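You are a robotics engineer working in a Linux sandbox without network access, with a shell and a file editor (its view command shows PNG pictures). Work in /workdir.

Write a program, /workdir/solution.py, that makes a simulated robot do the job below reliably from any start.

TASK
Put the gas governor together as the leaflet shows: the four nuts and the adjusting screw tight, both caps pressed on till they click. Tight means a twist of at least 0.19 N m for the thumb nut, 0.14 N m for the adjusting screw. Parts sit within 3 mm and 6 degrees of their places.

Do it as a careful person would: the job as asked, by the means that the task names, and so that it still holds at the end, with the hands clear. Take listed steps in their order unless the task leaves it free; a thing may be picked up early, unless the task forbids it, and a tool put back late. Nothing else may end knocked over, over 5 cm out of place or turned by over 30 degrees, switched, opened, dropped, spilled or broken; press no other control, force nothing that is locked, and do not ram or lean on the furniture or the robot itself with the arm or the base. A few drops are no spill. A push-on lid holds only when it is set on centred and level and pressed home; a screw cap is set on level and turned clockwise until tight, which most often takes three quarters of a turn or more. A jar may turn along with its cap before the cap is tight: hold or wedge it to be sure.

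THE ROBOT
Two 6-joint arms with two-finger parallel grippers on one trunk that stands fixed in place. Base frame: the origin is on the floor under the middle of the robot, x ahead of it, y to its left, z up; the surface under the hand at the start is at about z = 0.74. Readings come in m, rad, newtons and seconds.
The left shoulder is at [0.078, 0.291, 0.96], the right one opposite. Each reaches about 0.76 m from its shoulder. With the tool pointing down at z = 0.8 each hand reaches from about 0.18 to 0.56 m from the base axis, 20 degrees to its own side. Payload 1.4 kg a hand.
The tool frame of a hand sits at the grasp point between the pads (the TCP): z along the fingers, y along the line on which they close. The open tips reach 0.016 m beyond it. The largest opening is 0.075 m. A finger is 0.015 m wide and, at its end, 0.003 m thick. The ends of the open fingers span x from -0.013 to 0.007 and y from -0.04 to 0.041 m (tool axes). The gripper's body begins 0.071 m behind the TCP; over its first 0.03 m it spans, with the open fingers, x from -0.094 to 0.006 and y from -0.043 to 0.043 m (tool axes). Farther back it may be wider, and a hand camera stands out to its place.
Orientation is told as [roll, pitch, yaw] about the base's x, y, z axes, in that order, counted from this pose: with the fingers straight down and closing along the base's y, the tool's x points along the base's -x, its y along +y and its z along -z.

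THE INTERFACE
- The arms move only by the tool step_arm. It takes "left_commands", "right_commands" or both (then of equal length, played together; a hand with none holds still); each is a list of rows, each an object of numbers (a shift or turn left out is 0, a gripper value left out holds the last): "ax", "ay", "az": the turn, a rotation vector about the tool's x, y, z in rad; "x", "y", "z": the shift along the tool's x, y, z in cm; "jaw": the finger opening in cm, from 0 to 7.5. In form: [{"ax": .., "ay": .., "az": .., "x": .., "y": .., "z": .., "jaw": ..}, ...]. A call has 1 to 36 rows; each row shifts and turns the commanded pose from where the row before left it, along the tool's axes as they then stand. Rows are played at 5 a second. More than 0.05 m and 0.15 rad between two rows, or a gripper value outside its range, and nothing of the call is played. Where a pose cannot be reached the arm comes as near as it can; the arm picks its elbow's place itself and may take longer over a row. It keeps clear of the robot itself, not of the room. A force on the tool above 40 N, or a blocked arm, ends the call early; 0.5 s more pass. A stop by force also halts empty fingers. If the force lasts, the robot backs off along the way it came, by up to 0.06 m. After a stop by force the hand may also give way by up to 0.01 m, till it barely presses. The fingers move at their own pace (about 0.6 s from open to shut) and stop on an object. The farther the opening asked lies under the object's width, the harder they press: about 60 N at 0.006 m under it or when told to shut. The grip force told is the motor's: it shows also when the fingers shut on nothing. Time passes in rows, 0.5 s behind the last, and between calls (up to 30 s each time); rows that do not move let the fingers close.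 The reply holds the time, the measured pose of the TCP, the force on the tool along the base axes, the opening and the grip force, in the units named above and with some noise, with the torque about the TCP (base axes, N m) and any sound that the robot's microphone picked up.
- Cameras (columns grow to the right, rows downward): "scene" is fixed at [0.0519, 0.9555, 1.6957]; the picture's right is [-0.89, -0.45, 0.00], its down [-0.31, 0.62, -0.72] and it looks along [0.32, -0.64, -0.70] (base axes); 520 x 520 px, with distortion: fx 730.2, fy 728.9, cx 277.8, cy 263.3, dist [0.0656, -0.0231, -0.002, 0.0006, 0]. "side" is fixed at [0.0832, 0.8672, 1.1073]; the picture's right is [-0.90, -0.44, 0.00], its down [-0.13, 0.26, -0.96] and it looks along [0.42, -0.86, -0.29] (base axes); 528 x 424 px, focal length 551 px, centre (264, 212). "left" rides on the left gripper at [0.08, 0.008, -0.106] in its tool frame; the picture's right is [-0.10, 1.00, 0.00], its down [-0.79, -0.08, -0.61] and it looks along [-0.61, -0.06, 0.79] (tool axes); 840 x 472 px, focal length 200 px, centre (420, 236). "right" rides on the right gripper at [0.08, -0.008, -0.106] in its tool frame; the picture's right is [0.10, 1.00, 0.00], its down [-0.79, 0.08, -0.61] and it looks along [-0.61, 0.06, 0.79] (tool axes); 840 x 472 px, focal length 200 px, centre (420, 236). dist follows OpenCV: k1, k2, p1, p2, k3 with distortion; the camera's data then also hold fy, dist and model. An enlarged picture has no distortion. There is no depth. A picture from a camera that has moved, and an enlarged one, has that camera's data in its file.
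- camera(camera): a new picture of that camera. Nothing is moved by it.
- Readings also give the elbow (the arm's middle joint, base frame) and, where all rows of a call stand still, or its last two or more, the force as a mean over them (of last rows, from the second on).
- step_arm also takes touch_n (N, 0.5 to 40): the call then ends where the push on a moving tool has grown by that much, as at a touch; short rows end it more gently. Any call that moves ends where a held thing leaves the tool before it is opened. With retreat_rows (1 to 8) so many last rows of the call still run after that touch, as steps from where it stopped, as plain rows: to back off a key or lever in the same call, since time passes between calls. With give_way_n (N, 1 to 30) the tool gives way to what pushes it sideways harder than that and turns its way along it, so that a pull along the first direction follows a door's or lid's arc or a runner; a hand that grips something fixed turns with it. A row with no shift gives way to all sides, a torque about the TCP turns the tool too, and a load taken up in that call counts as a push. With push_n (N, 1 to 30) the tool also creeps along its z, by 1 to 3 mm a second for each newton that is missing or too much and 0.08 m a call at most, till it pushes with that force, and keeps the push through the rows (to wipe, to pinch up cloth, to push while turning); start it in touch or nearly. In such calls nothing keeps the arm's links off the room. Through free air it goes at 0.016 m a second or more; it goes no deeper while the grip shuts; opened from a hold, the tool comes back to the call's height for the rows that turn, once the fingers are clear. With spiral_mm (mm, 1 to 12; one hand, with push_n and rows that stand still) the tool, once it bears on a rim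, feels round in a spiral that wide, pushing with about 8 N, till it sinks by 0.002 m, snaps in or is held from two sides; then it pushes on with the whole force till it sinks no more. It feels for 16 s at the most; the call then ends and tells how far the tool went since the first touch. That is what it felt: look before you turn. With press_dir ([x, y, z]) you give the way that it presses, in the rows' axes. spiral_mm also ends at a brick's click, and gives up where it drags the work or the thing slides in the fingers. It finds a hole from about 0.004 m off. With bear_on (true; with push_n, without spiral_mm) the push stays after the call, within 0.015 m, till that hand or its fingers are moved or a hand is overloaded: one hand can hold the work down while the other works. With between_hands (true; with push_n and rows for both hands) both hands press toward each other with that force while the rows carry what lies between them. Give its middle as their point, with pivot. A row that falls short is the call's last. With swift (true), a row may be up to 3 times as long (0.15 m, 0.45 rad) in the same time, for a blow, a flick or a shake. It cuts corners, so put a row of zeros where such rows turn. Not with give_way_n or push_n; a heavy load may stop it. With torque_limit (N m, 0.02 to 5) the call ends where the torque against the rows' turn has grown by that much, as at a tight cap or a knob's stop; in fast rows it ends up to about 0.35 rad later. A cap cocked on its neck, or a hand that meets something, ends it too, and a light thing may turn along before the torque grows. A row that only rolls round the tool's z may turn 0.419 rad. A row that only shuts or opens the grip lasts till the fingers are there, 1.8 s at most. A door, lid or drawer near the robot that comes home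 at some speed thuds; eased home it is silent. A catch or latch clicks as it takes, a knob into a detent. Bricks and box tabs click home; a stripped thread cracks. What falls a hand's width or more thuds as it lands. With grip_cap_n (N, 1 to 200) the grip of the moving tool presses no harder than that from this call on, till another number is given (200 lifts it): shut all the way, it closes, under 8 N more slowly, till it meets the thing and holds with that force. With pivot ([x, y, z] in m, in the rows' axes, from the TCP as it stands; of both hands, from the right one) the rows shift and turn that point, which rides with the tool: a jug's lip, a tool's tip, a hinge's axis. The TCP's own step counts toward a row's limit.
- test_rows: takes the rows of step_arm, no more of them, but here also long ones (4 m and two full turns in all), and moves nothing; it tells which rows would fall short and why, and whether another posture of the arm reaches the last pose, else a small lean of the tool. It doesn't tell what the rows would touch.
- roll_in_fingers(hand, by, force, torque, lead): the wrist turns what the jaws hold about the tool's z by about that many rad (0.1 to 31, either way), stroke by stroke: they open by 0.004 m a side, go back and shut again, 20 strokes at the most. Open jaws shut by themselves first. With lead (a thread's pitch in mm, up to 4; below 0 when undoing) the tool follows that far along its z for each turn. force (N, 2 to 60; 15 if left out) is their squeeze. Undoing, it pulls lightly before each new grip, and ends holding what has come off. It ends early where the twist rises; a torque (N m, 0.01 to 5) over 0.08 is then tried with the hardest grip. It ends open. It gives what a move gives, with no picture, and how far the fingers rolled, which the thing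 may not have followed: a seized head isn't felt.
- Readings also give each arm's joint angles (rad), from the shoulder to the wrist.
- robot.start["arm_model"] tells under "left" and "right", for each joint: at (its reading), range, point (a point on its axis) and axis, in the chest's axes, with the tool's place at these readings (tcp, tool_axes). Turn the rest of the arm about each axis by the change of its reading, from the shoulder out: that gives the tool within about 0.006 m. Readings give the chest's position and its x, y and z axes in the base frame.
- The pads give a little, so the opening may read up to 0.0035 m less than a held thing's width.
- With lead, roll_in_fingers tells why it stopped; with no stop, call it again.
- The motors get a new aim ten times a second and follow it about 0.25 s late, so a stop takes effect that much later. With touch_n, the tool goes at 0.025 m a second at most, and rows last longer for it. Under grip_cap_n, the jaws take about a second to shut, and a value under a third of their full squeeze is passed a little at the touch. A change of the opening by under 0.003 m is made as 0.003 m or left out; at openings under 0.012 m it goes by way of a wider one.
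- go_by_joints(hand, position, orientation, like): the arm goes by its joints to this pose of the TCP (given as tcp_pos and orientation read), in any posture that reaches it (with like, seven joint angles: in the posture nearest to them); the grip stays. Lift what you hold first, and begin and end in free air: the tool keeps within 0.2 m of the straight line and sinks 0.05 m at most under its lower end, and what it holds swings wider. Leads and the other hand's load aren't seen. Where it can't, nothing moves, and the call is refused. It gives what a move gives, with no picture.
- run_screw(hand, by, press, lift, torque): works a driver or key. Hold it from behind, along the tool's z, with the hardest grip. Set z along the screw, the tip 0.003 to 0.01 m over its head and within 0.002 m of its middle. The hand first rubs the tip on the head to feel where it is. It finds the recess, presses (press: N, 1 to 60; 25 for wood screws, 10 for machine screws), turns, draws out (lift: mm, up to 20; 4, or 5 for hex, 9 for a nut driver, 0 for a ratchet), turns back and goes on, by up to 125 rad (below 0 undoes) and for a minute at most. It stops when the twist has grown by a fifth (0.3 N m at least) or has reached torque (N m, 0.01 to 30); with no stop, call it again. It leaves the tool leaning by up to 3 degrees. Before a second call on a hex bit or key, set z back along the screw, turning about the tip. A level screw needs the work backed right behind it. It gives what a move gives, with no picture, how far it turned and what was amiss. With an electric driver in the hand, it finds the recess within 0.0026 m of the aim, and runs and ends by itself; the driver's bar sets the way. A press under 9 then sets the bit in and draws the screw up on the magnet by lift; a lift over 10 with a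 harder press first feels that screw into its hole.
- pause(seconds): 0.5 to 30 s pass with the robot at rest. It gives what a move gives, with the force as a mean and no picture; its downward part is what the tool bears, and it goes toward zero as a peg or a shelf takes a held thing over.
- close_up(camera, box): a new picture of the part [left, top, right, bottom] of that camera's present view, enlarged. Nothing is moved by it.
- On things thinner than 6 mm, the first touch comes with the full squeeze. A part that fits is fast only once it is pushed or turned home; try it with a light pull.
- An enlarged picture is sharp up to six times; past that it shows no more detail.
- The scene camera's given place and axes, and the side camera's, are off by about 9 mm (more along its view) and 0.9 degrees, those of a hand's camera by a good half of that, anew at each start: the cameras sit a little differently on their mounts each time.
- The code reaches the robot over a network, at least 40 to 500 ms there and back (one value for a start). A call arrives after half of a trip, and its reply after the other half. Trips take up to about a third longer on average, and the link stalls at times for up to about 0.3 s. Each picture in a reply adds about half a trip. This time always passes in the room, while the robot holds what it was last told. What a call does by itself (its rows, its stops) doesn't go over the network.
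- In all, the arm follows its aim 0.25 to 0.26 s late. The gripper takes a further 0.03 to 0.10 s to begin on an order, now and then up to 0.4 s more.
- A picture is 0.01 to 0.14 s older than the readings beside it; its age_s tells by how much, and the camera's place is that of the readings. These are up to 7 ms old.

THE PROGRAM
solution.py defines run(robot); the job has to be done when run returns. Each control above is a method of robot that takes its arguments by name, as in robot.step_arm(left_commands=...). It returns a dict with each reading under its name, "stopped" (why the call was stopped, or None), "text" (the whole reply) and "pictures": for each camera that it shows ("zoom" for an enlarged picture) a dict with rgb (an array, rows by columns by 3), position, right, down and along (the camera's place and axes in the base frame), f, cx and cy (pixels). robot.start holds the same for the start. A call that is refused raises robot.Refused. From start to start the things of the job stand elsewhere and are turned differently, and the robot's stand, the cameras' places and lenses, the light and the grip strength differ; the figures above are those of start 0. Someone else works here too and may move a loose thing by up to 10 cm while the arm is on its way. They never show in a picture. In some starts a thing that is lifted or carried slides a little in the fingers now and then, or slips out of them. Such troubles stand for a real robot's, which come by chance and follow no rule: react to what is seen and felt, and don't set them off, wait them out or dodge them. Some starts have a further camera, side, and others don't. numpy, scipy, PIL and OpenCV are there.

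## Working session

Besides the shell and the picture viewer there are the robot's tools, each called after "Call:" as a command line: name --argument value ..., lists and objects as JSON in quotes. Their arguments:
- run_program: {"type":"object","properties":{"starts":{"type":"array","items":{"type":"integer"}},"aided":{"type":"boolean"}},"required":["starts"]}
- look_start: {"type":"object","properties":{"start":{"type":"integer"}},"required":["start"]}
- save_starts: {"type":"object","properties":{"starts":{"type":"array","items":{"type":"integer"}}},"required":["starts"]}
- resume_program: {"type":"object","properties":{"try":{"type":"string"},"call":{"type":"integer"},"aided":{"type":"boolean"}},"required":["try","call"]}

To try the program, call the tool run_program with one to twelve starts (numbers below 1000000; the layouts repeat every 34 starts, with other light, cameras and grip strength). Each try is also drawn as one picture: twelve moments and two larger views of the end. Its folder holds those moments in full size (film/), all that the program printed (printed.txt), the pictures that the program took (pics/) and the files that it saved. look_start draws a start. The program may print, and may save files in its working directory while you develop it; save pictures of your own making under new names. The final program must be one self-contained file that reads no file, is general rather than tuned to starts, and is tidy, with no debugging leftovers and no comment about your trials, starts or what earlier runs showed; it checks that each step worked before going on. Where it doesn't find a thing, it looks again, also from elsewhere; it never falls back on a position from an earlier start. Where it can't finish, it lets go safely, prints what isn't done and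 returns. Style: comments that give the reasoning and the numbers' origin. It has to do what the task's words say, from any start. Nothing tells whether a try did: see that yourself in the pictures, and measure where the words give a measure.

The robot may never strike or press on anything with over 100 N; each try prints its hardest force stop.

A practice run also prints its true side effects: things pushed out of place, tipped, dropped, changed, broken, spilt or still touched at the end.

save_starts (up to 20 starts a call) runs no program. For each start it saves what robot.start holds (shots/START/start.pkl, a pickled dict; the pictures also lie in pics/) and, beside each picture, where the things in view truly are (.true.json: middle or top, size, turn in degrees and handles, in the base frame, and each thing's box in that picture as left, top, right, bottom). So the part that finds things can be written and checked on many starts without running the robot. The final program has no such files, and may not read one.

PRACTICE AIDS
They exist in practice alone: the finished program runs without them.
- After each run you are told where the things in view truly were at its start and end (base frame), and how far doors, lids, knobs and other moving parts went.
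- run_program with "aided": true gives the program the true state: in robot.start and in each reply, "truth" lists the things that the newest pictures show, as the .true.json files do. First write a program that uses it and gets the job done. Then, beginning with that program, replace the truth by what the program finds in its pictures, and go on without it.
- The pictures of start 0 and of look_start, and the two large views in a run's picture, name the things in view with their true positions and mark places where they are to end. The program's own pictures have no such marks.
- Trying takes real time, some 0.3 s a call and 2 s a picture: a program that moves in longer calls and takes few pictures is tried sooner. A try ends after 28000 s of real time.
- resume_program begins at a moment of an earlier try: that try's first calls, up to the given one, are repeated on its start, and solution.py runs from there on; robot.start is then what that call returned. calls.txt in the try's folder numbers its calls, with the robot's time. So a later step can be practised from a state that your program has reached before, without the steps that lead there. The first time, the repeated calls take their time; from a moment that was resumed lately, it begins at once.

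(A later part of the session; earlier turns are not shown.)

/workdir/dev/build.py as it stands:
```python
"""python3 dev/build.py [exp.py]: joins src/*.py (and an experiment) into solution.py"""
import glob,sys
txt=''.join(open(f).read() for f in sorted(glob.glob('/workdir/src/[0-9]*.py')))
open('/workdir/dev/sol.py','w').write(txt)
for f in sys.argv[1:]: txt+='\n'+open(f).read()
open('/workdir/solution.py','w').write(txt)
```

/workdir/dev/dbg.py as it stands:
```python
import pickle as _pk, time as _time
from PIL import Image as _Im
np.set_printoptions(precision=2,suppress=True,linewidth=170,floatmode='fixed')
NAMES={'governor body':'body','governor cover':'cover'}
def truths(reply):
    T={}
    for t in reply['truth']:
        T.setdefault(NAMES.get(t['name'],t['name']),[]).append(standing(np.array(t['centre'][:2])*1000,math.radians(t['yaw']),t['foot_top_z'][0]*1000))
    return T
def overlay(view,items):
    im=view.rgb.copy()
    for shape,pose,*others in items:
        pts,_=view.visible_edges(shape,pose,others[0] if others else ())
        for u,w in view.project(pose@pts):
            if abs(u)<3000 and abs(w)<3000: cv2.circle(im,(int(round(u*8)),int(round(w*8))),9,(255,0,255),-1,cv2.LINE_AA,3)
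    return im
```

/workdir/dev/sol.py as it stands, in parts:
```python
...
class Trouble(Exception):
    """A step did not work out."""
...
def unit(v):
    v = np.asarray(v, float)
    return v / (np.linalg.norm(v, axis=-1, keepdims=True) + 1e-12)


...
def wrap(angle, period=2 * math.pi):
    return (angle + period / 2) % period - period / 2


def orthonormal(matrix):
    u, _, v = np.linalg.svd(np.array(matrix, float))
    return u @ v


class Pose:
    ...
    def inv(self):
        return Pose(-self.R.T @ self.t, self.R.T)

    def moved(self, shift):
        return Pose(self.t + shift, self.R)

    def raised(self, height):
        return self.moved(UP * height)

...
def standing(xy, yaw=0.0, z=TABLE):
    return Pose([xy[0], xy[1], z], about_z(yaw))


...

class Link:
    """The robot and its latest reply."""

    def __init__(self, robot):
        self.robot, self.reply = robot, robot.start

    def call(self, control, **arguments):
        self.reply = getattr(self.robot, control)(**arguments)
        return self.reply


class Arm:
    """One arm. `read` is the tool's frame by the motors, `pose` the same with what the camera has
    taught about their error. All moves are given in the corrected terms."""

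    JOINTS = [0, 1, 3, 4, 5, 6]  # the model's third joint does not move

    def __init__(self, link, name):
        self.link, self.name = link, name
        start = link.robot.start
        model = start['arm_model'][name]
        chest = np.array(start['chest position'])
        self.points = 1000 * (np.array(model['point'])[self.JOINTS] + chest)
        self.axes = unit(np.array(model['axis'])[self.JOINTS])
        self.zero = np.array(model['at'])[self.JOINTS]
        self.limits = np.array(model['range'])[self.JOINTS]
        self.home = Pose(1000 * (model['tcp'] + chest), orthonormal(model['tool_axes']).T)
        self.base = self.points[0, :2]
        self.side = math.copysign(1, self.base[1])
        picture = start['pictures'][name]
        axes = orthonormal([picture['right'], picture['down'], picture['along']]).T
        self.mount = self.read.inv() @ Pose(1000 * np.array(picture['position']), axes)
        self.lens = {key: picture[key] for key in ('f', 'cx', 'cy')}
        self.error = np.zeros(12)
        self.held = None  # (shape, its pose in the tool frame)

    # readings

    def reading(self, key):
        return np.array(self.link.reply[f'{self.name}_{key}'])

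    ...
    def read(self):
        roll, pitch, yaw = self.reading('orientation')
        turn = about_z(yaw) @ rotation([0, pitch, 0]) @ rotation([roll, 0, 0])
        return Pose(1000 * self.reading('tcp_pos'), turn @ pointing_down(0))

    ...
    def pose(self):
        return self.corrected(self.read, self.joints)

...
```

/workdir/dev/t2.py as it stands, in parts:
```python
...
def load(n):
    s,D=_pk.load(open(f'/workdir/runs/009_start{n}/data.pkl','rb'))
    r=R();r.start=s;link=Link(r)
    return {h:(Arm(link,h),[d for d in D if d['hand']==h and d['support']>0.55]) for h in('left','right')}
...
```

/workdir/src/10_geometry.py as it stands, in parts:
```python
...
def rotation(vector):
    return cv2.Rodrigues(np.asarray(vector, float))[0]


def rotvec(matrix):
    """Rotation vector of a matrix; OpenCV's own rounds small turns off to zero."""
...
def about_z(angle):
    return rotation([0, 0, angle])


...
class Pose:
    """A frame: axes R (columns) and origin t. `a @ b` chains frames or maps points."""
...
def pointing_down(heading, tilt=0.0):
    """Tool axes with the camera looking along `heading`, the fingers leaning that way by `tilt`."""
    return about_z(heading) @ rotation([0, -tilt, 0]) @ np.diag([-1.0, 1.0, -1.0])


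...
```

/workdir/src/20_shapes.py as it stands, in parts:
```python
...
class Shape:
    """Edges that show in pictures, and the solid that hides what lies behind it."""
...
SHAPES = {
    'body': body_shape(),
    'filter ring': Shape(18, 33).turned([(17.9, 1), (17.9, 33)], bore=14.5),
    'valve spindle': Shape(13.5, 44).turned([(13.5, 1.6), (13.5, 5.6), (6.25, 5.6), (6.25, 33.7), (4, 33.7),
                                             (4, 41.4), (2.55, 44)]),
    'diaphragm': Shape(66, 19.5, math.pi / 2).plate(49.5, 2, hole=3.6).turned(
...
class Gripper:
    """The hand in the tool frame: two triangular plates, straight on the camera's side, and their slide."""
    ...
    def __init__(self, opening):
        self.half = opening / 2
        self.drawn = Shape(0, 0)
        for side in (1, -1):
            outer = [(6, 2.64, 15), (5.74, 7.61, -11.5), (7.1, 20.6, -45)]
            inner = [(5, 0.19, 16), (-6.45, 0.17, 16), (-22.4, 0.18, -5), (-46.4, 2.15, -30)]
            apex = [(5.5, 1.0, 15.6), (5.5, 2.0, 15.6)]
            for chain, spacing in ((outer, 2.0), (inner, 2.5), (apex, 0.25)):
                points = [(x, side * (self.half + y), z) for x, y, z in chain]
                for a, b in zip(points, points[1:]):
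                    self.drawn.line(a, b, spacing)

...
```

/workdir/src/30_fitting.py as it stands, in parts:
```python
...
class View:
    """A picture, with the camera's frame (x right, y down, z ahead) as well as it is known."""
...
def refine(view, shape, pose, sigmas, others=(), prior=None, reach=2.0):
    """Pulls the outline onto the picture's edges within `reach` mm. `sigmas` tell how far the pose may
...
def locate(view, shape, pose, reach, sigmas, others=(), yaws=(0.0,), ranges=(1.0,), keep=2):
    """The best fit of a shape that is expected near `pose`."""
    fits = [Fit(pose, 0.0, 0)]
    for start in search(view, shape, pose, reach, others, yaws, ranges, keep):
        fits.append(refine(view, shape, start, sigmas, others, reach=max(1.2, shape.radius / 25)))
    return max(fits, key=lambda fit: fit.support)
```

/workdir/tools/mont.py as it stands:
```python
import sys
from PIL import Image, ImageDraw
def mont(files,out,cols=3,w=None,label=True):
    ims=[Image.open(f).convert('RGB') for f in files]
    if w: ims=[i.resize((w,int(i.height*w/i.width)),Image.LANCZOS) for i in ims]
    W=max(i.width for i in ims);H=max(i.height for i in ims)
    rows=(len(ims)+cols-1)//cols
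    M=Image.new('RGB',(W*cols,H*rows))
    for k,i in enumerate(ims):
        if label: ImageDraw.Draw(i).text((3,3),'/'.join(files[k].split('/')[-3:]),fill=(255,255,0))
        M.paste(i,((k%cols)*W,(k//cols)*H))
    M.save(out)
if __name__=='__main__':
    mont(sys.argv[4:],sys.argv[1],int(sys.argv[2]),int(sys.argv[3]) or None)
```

View /workdir/view/a.png

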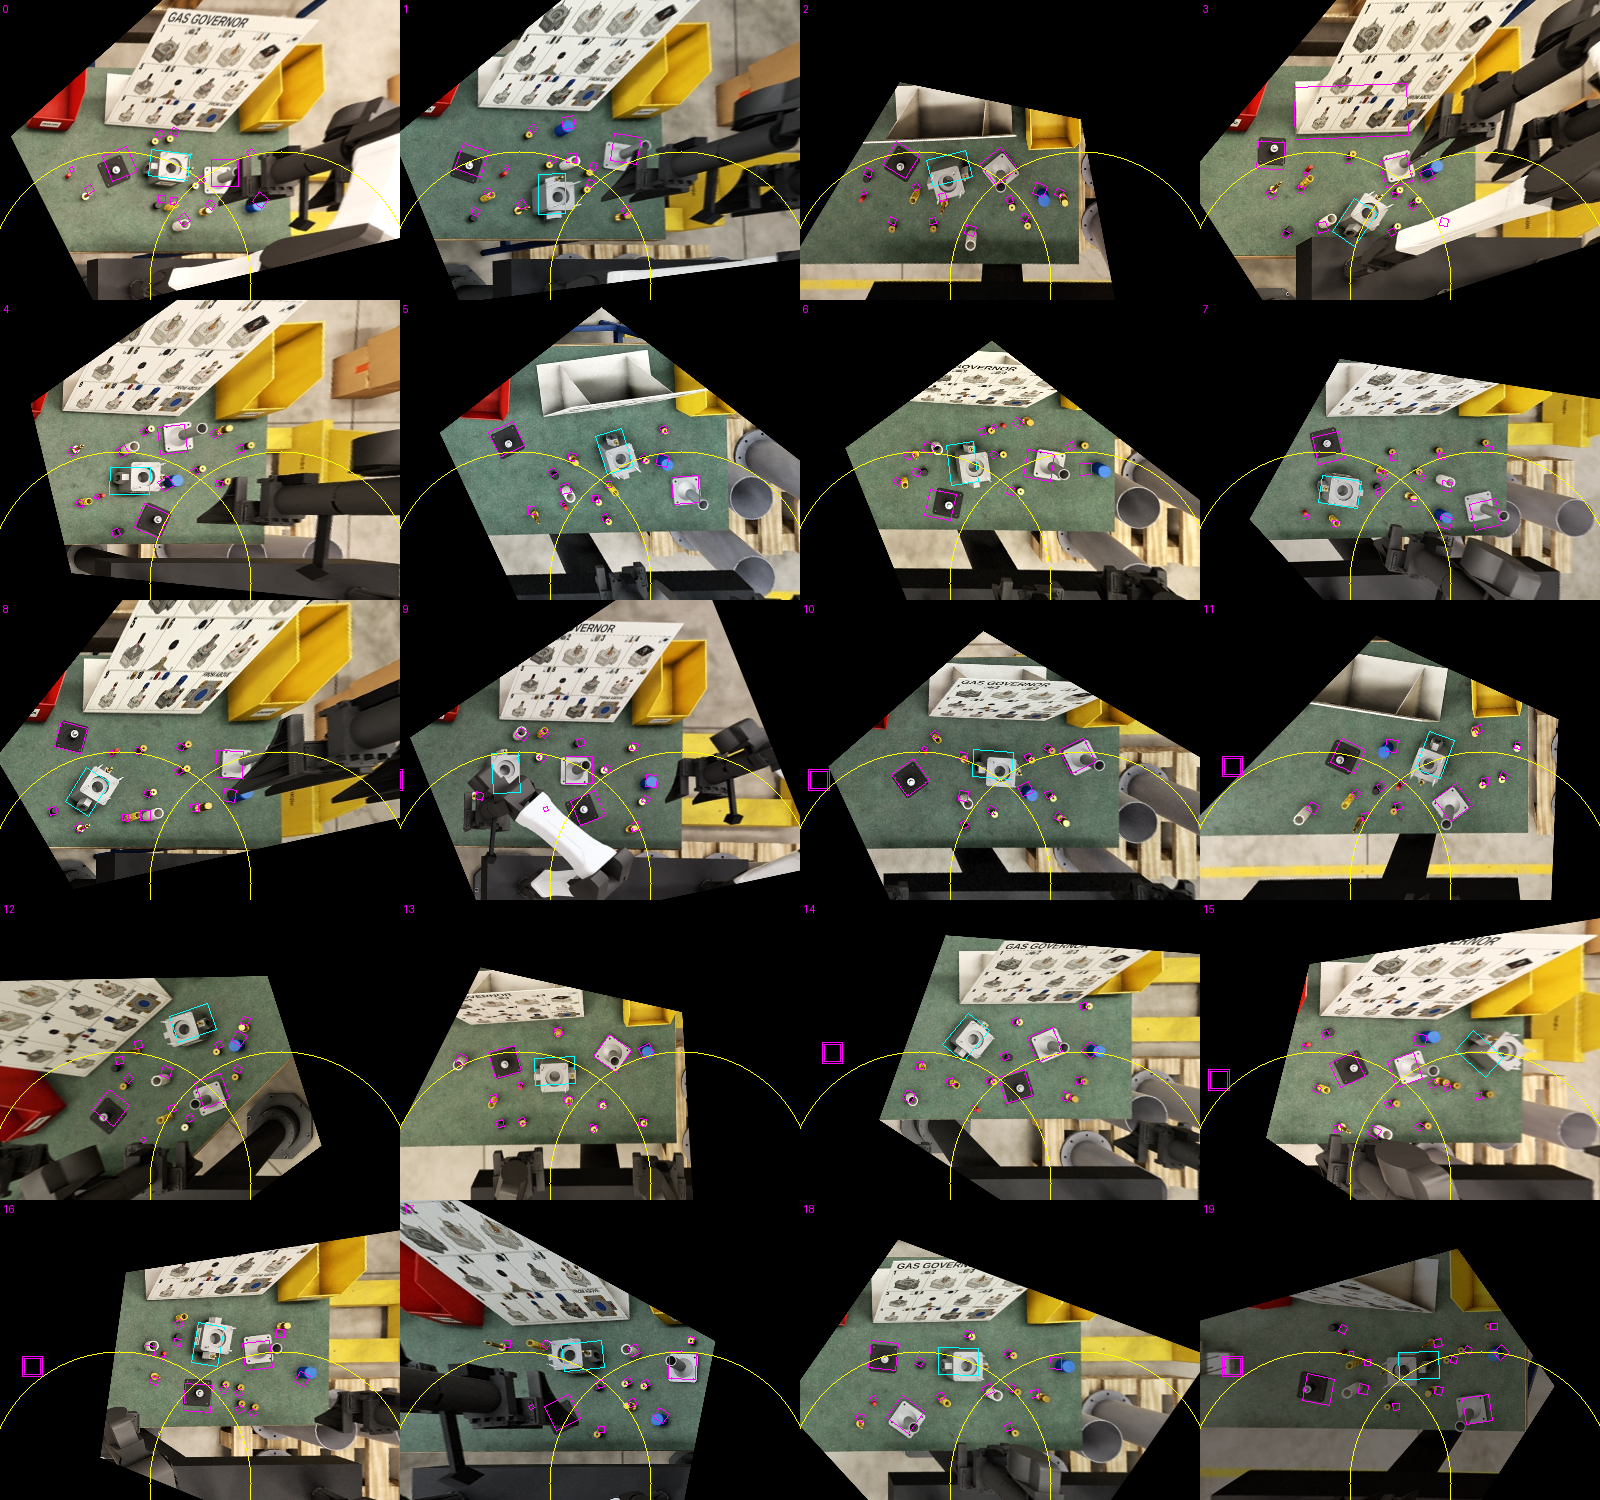

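```bash
cd /workdir && cat > src/40_arm.py <<'E'


# ---------------------------------------------------------------- the arms
# Link lengths and joint ranges are those of robot.start['arm_model']. The angles used here are the
# same for both arms: bearing, shoulder, elbow, wrist pitch, wrist yaw and roll.

SHOULDER = (20.0, 960.0)  # out from the arm's upright axis, and height
UPPER_ARM, FOREARM, FOREARM_RISE, WRIST = 264.0, 252.2, 0.2402, 74.0
HAND = np.array([44.0, 0.0, 166.3])  # from the wrist's centre to the TCP, in the tool frame
LOWEST = np.array([-1.6, -1.536, FOREARM_RISE + 0.08, -1.536, -1.536, -2.059])
HIGHEST = np.array([1.6, 2.059, 3.054, 1.536, 1.536, 2.059])
USUAL = np.array([0.0, 0.5, 1.6, 1.0, 0.0, 0.0])


def forward(angles, base):
    bearing, shoulder, elbow, pitch, yaw, roll = angles
    slope, hang = shoulder + elbow - math.pi / 2 - FOREARM_RISE, shoulder + elbow + pitch - math.pi
    out = SHOULDER[0] + UPPER_ARM * math.sin(shoulder) + FOREARM * math.cos(slope) - WRIST * math.sin(hang)
    z = SHOULDER[1] + UPPER_ARM * math.cos(shoulder) - FOREARM * math.sin(slope) - WRIST * math.cos(hang)
    axes = about_z(bearing) @ rotation([0, hang, 0]) @ rotation([yaw, 0, 0]) @ pointing_down(roll)
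    return Pose(axes @ HAND + [base[0] + out * math.cos(bearing), base[1] + out * math.sin(bearing), z], axes)


def inverse(pose, base):
    """The angles for a pose. Beyond reach the elbow comes out overstretched, below its range."""
    x, y, z = pose.t - pose.R @ HAND - [*base, 0]
    bearing = math.atan2(y, x)
    axes = about_z(-bearing) @ pose.R
    hang = math.atan2(-axes[0, 2], -axes[2, 2])
    out, up = math.hypot(x, y) + WRIST * math.sin(hang) - SHOULDER[0], z + WRIST * math.cos(hang) - SHOULDER[1]
    cosine = (out ** 2 + up ** 2 - UPPER_ARM ** 2 - FOREARM ** 2) / (2 * UPPER_ARM * FOREARM)
    bend = math.acos(max(cosine, -1)) if cosine < 1 else 1 - cosine
    shoulder = math.atan2(out, up) - math.atan2(FOREARM * math.sin(bend), UPPER_ARM + FOREARM * math.cos(bend))
    elbow = bend + FOREARM_RISE
    return np.array([bearing, shoulder, elbow, hang + math.pi - shoulder - elbow,
                     math.asin(np.clip(axes[1, 2], -1, 1)), math.atan2(axes[1, 0], -axes[1, 1]) + 0.0])


E
python3 - <<'E'
import sys; sys.path.insert(0,'/workdir/dev')
exec(open('/workdir/src/10_geometry.py').read()); exec(open('/workdir/src/40_arm.py').read())
import pickle
for a in ([0.3,0.5,1.5,0.9,0.2,0.7],[-0.3,0.9,1.0,0.5,-0.4,-1.9]):
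    print(inverse(forward(a,(60,300)),(60,300)))
s,D=pickle.load(open('/workdir/runs/009_start7/data.pkl','rb'))
for d in D[::5]:
    side=1 if d['hand']=='left' else -1;q=d['q']
    a=[-side*q[0],q[1],q[2],q[3],side*(q[4]-math.pi/2),side*q[5]]
    p=forward(a,(60,300*side));r=Pose(*d['read']);print(np.round(p.t-r.t,2),np.round(rotvec(p.R@r.R.T),4))
E
```

```text
[ 0.3         0.5         1.5         0.9         0.2        -2.44159265]
[-0.3         0.9         1.          0.5        -0.4         1.24159265]
[-0.15 -0.29 -0.22] [-0.0008  0.0007  0.0003]
[-0.32 -0.2  -0.4 ] [-0.0014  0.0008 -0.001 ]
[-0.27  0.08 -0.03] [-0.0001  0.0007 -0.0006]
[0.19 0.27 0.27] [ 0.0007 -0.0009  0.0001]
[-0.22  0.16  0.06] [-0.0006  0.0006  0.0003]
[-0.19  0.17 -0.6 ] [-0.0008  0.0002  0.0002]
[-0.25 -0.18 -0.1 ] [-0.0013  0.0006  0.0006]
```

```bash
cd /workdir && python3 - <<'E'
p='src/40_arm.py'
s=open(p).read()
s=s.replace("math.atan2(axes[1, 0], -axes[1, 1]) + 0.0])","math.atan2(-axes[1, 0], axes[1, 1])])").rstrip()+'\n'
s+='''

class Link:
    """The robot and its latest reply."""

    def __init__(self, robot):
        self.robot, self.reply = robot, robot.start

    def call(self, control, **arguments):
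        self.reply = getattr(self.robot, control)(**arguments)
        return self.reply


class Arm:
    """One arm. `read` is the tool's frame by the motors, `pose` the same with what the camera has
    taught about their error. All moves are given in the corrected terms."""

    # The error has an offset and a gain for each joint, a shift, and a turn of the camera about the
    # TCP. These are their likely sizes: the task tells of 2 to 6 degrees, most of it in the wrist.
    DOUBT = np.r_[0.012, 0.015, 0.015, 0.05, 0.04, 0.07, [0.012] * 6, [12.0] * 3, [0.007] * 3]

    def __init__(self, link, name):
        self.link, self.name = link, name
        self.side = 1 if name == 'left' else -1
        self.base = np.array([60.0, 300.0 * self.side])
        picture = link.robot.start['pictures'][name]
        axes = orthonormal([picture['right'], picture['down'], picture['along']]).T
        self.mount = self.read.inv() @ Pose(1000 * np.array(picture['position']), axes)
        self.lens = {key: picture[key] for key in ('f', 'cx', 'cy')}
        self.error = np.zeros(len(self.DOUBT))
        self.held = None  # the thing in the fingers
        self.grip = None  # its pose in the tool frame

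    # readings

    def reading(self, key):
        return np.array(self.link.reply[f'{self.name}_{key}'])

    @property
    def read(self):
        roll, pitch, yaw = self.reading('orientation')
        turn = about_z(yaw) @ rotation([0, pitch, 0]) @ rotation([roll, 0, 0])
        return Pose(1000 * self.reading('tcp_pos'), turn @ pointing_down(0))

    @property
    def opening(self):
        return 1000 * float(self.reading('opening'))

    @property
    def pose(self):
        return self.corrected(self.read, self.error)

    # kinematics

    def corrected(self, read, error):
        angles = inverse(read, self.base)
        true = forward(angles + error[:6] + error[6:12] * (angles - USUAL), self.base)
        return (true @ forward(angles, self.base).inv() @ read).moved(error[12:15])

    def camera(self, read, error):
        return self.corrected(read, error) @ Pose(R=rotation(error[15:])) @ self.mount

    def angles(self, pose):
        """What the motors read when the tool truly has this pose."""
        true = inverse(pose.moved(-self.error[12:15]), self.base)
        return USUAL + (true - USUAL - self.error[:6]) / (1 + self.error[6:12])

    def margin(self, pose):
        """How far (rad) the joints stay from their limits; negative if the pose is out of reach."""
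        angles = self.angles(pose)
        return min((angles - LOWEST).min(), (HIGHEST - angles).min())

    def bearing(self, point):
        return math.atan2(point[1] - self.base[1], point[0] - self.base[0])

    def distance(self, point):
        return math.hypot(point[0] - self.base[0], point[1] - self.base[1])

    def drawn_in(self, pose):
        """The pose, brought as much nearer to the arm's base as it takes to reach it."""
        inward = 4 * unit([*(self.base - pose.t[:2]), 0])
        while self.distance(pose.t) > 280:
            angles = self.angles(pose)
            if angles[2] > LOWEST[2] + 0.02 and angles[3] < HIGHEST[3] - 0.01:
                break
            pose = pose.moved(inward)
        return pose

    # moves

    def play(self, reads, opening=None, **options):
        """Runs through these readings in turn, a row for each."""
        rows, last = [], self.read
        for read in reads:
            step = last.inv() @ read
            rows.append(dict(zip(('x', 'y', 'z', 'ax', 'ay', 'az'), map(float, [*step.t / 10, *rotvec(step.R)]))))
            last = read
        if opening is not None:
            rows[0]['jaw'] = float(np.clip(opening, 0, 75)) / 10
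        for first in range(0, len(rows), 36):
            reply = self.link.call('step_arm', **{f'{self.name}_commands': rows[first:first + 36]}, **options)
            if reply['stopped']:
                break
        return reply

    def line(self, pose, stride=30.0, **options):
        """Moves straight to a pose by at most `stride` mm a row. The tool turns as it would if the
        joints went evenly, which takes the roll the way round that its range allows."""
        start, first, last = self.read, inverse(self.read, self.base), self.angles(pose)
        shift = forward(last, self.base).t - start.t
        # The three pitch joints turn the tool by their sum; a row may turn 0.15 rad.
        change = last - first
        turn = math.hypot(abs(change[0]) + abs(change[5]), abs(change[1:4].sum()) + abs(change[4]))
        n = max(1, math.ceil(np.linalg.norm(shift) / stride), math.ceil(turn / 0.14))
        return self.play([Pose(start.t + shift * k / n, forward(first + change * k / n, self.base).R)
                          for k in range(1, n + 1)], **options)

    def settle(self, pose, within=0.5, **options):
        """The soft joints stop short by some mm, so the rest of the way is asked for again."""
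        for _ in range(4):
            reply = self.line(pose, **options)
            miss = self.pose.inv() @ pose
            if reply['stopped'] or np.linalg.norm(miss.t) < within and np.linalg.norm(rotvec(miss.R)) < within / 60:
                break
        return reply

    def jaws(self, opening, **options):
        return self.link.call('step_arm', **{f'{self.name}_commands': [{'jaw': float(opening) / 10}]}, **options)

    # pictures

    def look(self, point=None, span=None):
        """A picture from the hand's camera: all of it, or enlarged to show `span` mm round a point."""
        camera = self.camera(self.read, self.error)
        if point is None:
            picture = self.link.robot.camera(camera=self.name)['pictures'][self.name]
        else:
            seen = camera.inv() @ point
            depth = max(seen[2], 30.0)
            middle = np.array([self.lens['cx'], self.lens['cy']])
            zoom = np.clip(middle[1] * depth / (self.lens['f'] * span), 1.1, 6.0)
            half = np.floor(middle / zoom)
            centre = np.round(np.clip(seen[:2] / depth * self.lens['f'] + middle, half, 2 * middle - half))
            box = [int(v) for v in (*(centre - half), *(centre + half))]
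            picture = self.link.robot.close_up(camera=self.name, box=box)['pictures']['zoom']
        return View(picture, camera, [(Gripper(self.opening), self.pose)])

    def calibrate_mount(self):
        """The camera sits some 5 mm off its given place. The outline of the fingers tells where."""
        for opening in (50, 65, 35):
            self.jaws(opening)
            view = self.look(self.pose @ [0, 0, -5], 45)
            view.blockers = []
            fit = locate(view, Gripper(self.opening).drawn, self.pose, 16, [6, 6, 6, 0.01, 0.002, 0.01],
                         ranges=np.arange(0.91, 1.1, 0.015), keep=3)
            if fit.support > 0.6:
                self.mount = fit.pose.inv() @ view.camera
                return
        raise Trouble(f'the {self.name} camera does not show its fingers')

    def calibrate(self, sightings, landmark, fixed):
        """Fits the error to sightings (reading, pose in the camera's frame) of a thing that stands level
        on the bench. Its place is fitted too unless it is `fixed`, and is returned."""
        def place(x):
            return landmark if fixed else standing(landmark.t[:2] + 100 * x[-3:-1], landmark.yaw + x[-1])

        def misses(x):
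            rows = [x]
            for read, seen in sightings:
                miss = self.camera(read, x[:-3] * self.DOUBT).inv() @ place(x) @ seen.inv()
                rows.append(np.r_[miss.t / 0.9, rotvec(miss.R) / 0.003])  # the play of the joints
            return np.concatenate(rows)
        x = least_squares(misses, np.r_[self.error / self.DOUBT, 0, 0, 0], method='lm', ftol=1e-3).x
        self.error = x[:-3] * self.DOUBT
        return place(x), abs(misses(x)[len(x):]).reshape(-1, 6).max(1)
'''
open(p,'w').write(s)
p='src/20_shapes.py'
s=open(p).read()
s=s.replace("self.drawn = Shape(0, 0)","self.drawn = Shape(45, 0)")
open(p,'w').write(s)
E
cat > dev/e2.py <<'E'
def look_at_pose(arm,radius,bearing,z,target,roll_off,tilt):
    p=np.array([*(arm.base+radius*np.array([math.cos(bearing),math.sin(bearing)])),z])
    h=math.atan2(target[1]-p[1],target[0]-p[0])+roll_off
    h=bearing+np.clip(wrap(h-bearing),-1.8,1.8)
    return Pose(p,about_z(bearing)@rotation([0,-tilt,0])@pointing_down(h-bearing))
def calib(arm,body,fixed,log=True):
    S=[];B=SHAPES['body']
    for k,(r,b,z,off,tilt) in enumerate([(260,0,930,0,.2),(340,.35,880,.7,0),(350,-.3,880,-.7,.5),(280,-.7,880,.7,0),(370,-.8,900,-.7,0),(360,-.5,870,0,.6)]):
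        arm.line(arm.drawn_in(look_at_pose(arm,r,b*arm.side,z,body.t,off,tilt)))
        v=arm.look(body@[0,0,30],130 if k==0 else 95)
        if k==0: fit=locate(v,B,body,70,[40,40,40,.1,.1,.1],ranges=np.arange(.86,1.15,.03),yaws=np.arange(-.2,.21,.05),keep=4)
        else: fit=locate(v,B,body,25,[40,40,40,.1,.1,.1],ranges=np.arange(.94,1.07,.02),yaws=(-.04,0,.04),keep=2)
        fit=refine(v,B,fit.pose,[40,40,40,.1,.1,.1],reach=3)
        if log: print(arm.name,k,'%.2f'%fit.support,fit.shown,fit.pose.t-body.t,np.degrees(rotvec(fit.pose.R@body.R.T)))
        if fit.support>.55:
            S.append((arm.read,v.camera.inv()@fit.pose));body,worst=arm.calibrate(S,body,fixed)
    if log: print(worst,np.degrees(arm.error[:6]),arm.error[6:12]*100,arm.error[12:15],np.degrees(arm.error[15:]))
    return body
def park(a): a.line(Pose([270,a.side*380,930],pointing_down(0)))
def setup(robot,log=False):
    link=Link(robot);A=[Arm(link,'left'),Arm(link,'right')]
    T=truths(robot.start);body=T['body'][0]
    for a in A: park(a)
    for a in A:
        a.calibrate_mount();a.jaws(75);calib(a,body,True,log);park(a)
    return link,A,T
def rd(a,tag=''):
    r=a.link.reply
    print(tag,'p',a.pose.t,'F',a.reading('wrist_force'),'M',a.reading('moment'),'w%.1f g%.0f'%(a.opening,a.reading('grasp_force')),r['stopped'] or '')
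E
cat > dev/e3.py <<'E'
def run(robot):
    t0=_time.time()
    link,(L,R),T=setup(robot,True)
    print(_time.time()-t0)
    body=T['body'][0];a=L;B=SHAPES['body']
    # grip the plain port across its corners
    h=body.yaw+math.pi
    h=a.bearing(body.t)+wrap(h-a.bearing(body.t),math.pi)
    def grasp(body): return Pose(body@[-64,0,26],pointing_down(h))
    print(math.degrees(h),a.margin(grasp(body)))
    # wall grip
    def grasp(body): return Pose(body@[0,39,0]*[1,1,1]+[0,0,0],pointing_down(h))
    g=Pose(body@[39,39,66],pointing_down(body.yaw-math.pi/4))
    a.line(g.raised(60),opening=20);v=a.look(body@[0,0,30],95);fit=locate(v,B,body,15,[10,10,10,.02,.02,.05]);print(fit.support,fit.pose.t-body.t)
    body=fit.pose;g=Pose(body@[39,39,65],pointing_down(body.yaw-math.pi/4))
    a.settle(g.raised(30));a.settle(g);rd(a)
    for i in range(3):
        a.line(a.pose.raised(8),2);link.call('pause',seconds=1);print(a.reading('mean force'))
    for i in range(3):
        a.line(a.pose.raised(-8),2);link.call('pause',seconds=1);print(a.reading('mean force'))
    a.settle(g);a.jaws(0);rd(a,'shut')
    for i in range(5):
        a.line(a.pose.raised(8),2);link.call('pause',seconds=1);print(a.pose.t,a.reading('mean force'),a.reading('moment'))
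    v=a.look(body@[0,0,60],95);fit=locate(v,B,body.raised(35),25,[10,10,10,.1,.1,.1]);print(fit.support,fit.pose.t-body.t,np.degrees(rotvec(fit.pose.R@body.R.T)))
    a.line(a.pose.moved([-80,0,0]),10)
    for i in range(3):
        a.line(a.pose.raised(-8),2);link.call('pause',seconds=1);print(a.pose.t,a.reading('mean force'),a.reading('moment'))
    a.line(a.pose.raised(-25),3,touch_n=8);rd(a);a.jaws(20);a.line(a.pose.raised(60));park(a)
E
python3 dev/build.py dev/dbg.py dev/e2.py dev/e3.py
```

```text
(no output)
```

Call:
run_program --starts '[1]' --aided true

```text
start 1: the program ran to its end; ended at 131 s after 80 calls; force stops 0; side effects: none; picture: runs/010_start1/film.png
truly, at the start (base frame, m): governor body middle [0.393, 0.178, 0.775], turned 1.0 degrees; filter ring middle [0.526, 0.104, 0.756], turned 89.0 degrees; valve spindle middle [0.354, 0.289, 0.762], turned 125.0 degrees; diaphragm middle [0.517, 0.475, 0.75], turned 162.0 degrees; spring middle [0.399, 0.414, 0.759], turned -131.0 degrees; spring button middle [0.325, 0.46, 0.747], turned 71.0 degrees; governor cover middle [0.559, -0.095, 0.775], turned -9.0 degrees; thumb nut middle [0.523, 0.174, 0.746], turned -158.0 degrees; thumb nut middle [0.431, 0.035, 0.746], turned -108.0 degrees; thumb nut middle [0.635, 0.248, 0.746], turned -136.0 degrees; thumb nut middle [0.495, 0.024, 0.746], turned 76.0 degrees; adjusting screw middle [0.332, -0.098, 0.752], turned 24.0 degrees; dust cap middle [0.657, 0.117, 0.753], turned -80.0 degrees; test point cap middle [0.488, 0.344, 0.749], turned 53.0 degrees
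truly, at the end (base frame, m): governor body middle [0.327, 0.181, 0.775], turned 0.0 degrees; filter ring middle [0.526, 0.104, 0.756], turned 89.0 degrees; valve spindle middle [0.354, 0.289, 0.762], turned 125.0 degrees; diaphragm middle [0.517, 0.475, 0.75], turned 162.0 degrees; spring middle [0.399, 0.414, 0.759], turned -131.0 degrees; spring button middle [0.325, 0.46, 0.747], turned 71.0 degrees; governor cover middle [0.559, -0.095, 0.775], turned -9.0 degrees; thumb nut middle [0.523, 0.174, 0.746], turned -158.0 degrees; thumb nut middle [0.431, 0.035, 0.746], turned -108.0 degrees; thumb nut middle [0.635, 0.248, 0.746], turned -136.0 degrees; thumb nut middle [0.495, 0.024, 0.746], turned 76.0 degrees; adjusting screw middle [0.332, -0.098, 0.752], turned 24.0 degrees; dust cap middle [0.657, 0.117, 0.753], turned -80.0 degrees; test point cap middle [0.488, 0.344, 0.749], turned 53.0 degrees
left 0 0.66 529 [-1.38  2.69 -3.46] [-0.32  1.11  1.36]
left 1 0.23 525 [-1.93 -0.93 -0.61] [ 0.22  0.48 -0.08]
left 2 0.68 494 [ 0.79 -2.38  1.03] [-0.31  0.11  0.08]
left 3 0.47 467 [-1.38  0.76  0.14] [ 0.33 -0.01  0.62]
left 4 0.46 479 [-0.03 -0.62  1.90] [ 0.22 -0.28  0.56]
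left 5 0.66 412 [-1.08 -0.69 -0.39] [-0.10  0.35  1.10]
[0.67 0.60 0.51] [ 0.29 -0.40  0.18 -1.19 -0.17 -1.80] [ 0.18  0.37  0.60 -0.31  0.04 -0.12] [-4.04 -2.44  1.32] [0.06 0.40 0.08]
right 0 0.12 527 [-13.38 -12.32 -30.55] [-0.56  0.58 -8.61]
right 1 0.07 501 [ 17.69  39.20 -20.76] [-0.33 -0.07  0.81]
right 2 0.41 510 [-3.17  6.70 10.91] [ 1.49 -0.60  0.85]
right 3 0.16 536 [-1.95 19.82  5.32] [-0.13  0.60 -3.35]
right 4 0.27 528 [-3.40  8.02  7.83] [ 2.07  0.57 -0.07]
right 5 0.69 514 [-2.69  7.38 10.52] [ 1.60 -0.37  0.75]
[0.05] [-0.04  0.11  0.05  0.98 -1.22  0.02] [-0.05 -0.05  0.04 -0.08  0.02  0.00] [1.18 2.45 0.40] [0.00 0.05 0.00]
23.203179359436035
0.999999999999976 0.9717185583511447
0.7122139032888382 [0.55 0.67 1.89]
 p [433.75 217.59 807.30] F [-0.30  0.90  0.00] M [-0.03 -0.03 -0.01] w19.7 g0 
[ 0.20 -0.21 -0.57]
[ 0.31 -0.33 -0.39]
[ 0.42  0.07 -0.58]
[-0.95  0.34  0.14]
[0.31 0.09 0.10]
[-0.57 -0.03  0.26]
shut p [432.22 218.70 807.39] F [ 2.90 -0.70 -0.10] M [0.09 0.25 0.01] w5.5 g54 
[434.65 218.20 810.14] [-0.16 -0.20 -9.02] [ 0.30 -0.22  0.01]
[441.47 217.72 817.94] [ -0.85   0.38 -11.00] [ 0.44 -0.37  0.00]
[441.80 217.82 823.34] [  0.20  -0.05 -11.89] [ 0.43 -0.41 -0.01]
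[443.03 218.32 832.89] [ -0.19  -0.03 -11.81] [ 0.44 -0.39 -0.01]
[442.75 217.91 839.69] [  0.24  -0.21 -12.03] [ 0.42 -0.40  0.02]
0.17902942707275235 [ 9.36  2.25 35.92] [ 0.01 -0.42  0.50]
[361.53 218.86 838.99] [ -0.16   0.26 -10.91] [ 0.43 -0.37 -0.02]
[361.30 219.07 830.68] [  0.19  -0.08 -10.72] [ 0.46 -0.36  0.01]
[362.08 218.18 821.78] [ -0.94   0.54 -11.04] [ 0.45 -0.39 -0.01]
 p [362.13 219.20 810.97] F [ 0.40  0.30 -3.10] M [-0.09  0.16  0.03] w5.5 g54 stopped in row 6 (left hand): the force on the tool changed by as much as was asked; the commanded pose now lies on the row's line, as far along as the tool got
```

```bash
cd /workdir && ls runs/010_start1/pics | head -40; python3 tools/mont.py view/a.png 3 560 $(ls runs/010_start1/pics/*.png | head -16)
```

```text
000_left.json
000_left.png
000_right.json
000_right.png
000_scene.json
000_scene.png
000_side.json
000_side.png
005_zoom.json
005_zoom.png
009_zoom.json
009_zoom.png
011_zoom.json
011_zoom.png
014_zoom.json
014_zoom.png
017_zoom.json
017_zoom.png
019_zoom.json
019_zoom.png
022_zoom.json
022_zoom.png
026_zoom.json
026_zoom.png
030_zoom.json
030_zoom.png
032_zoom.json
032_zoom.png
035_zoom.json
035_zoom.png
037_zoom.json
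037_zoom.png
040_zoom.json
040_zoom.png
042_zoom.json
042_zoom.png
046_zoom.json
046_zoom.png
087_zoom.json
087_zoom.png
```

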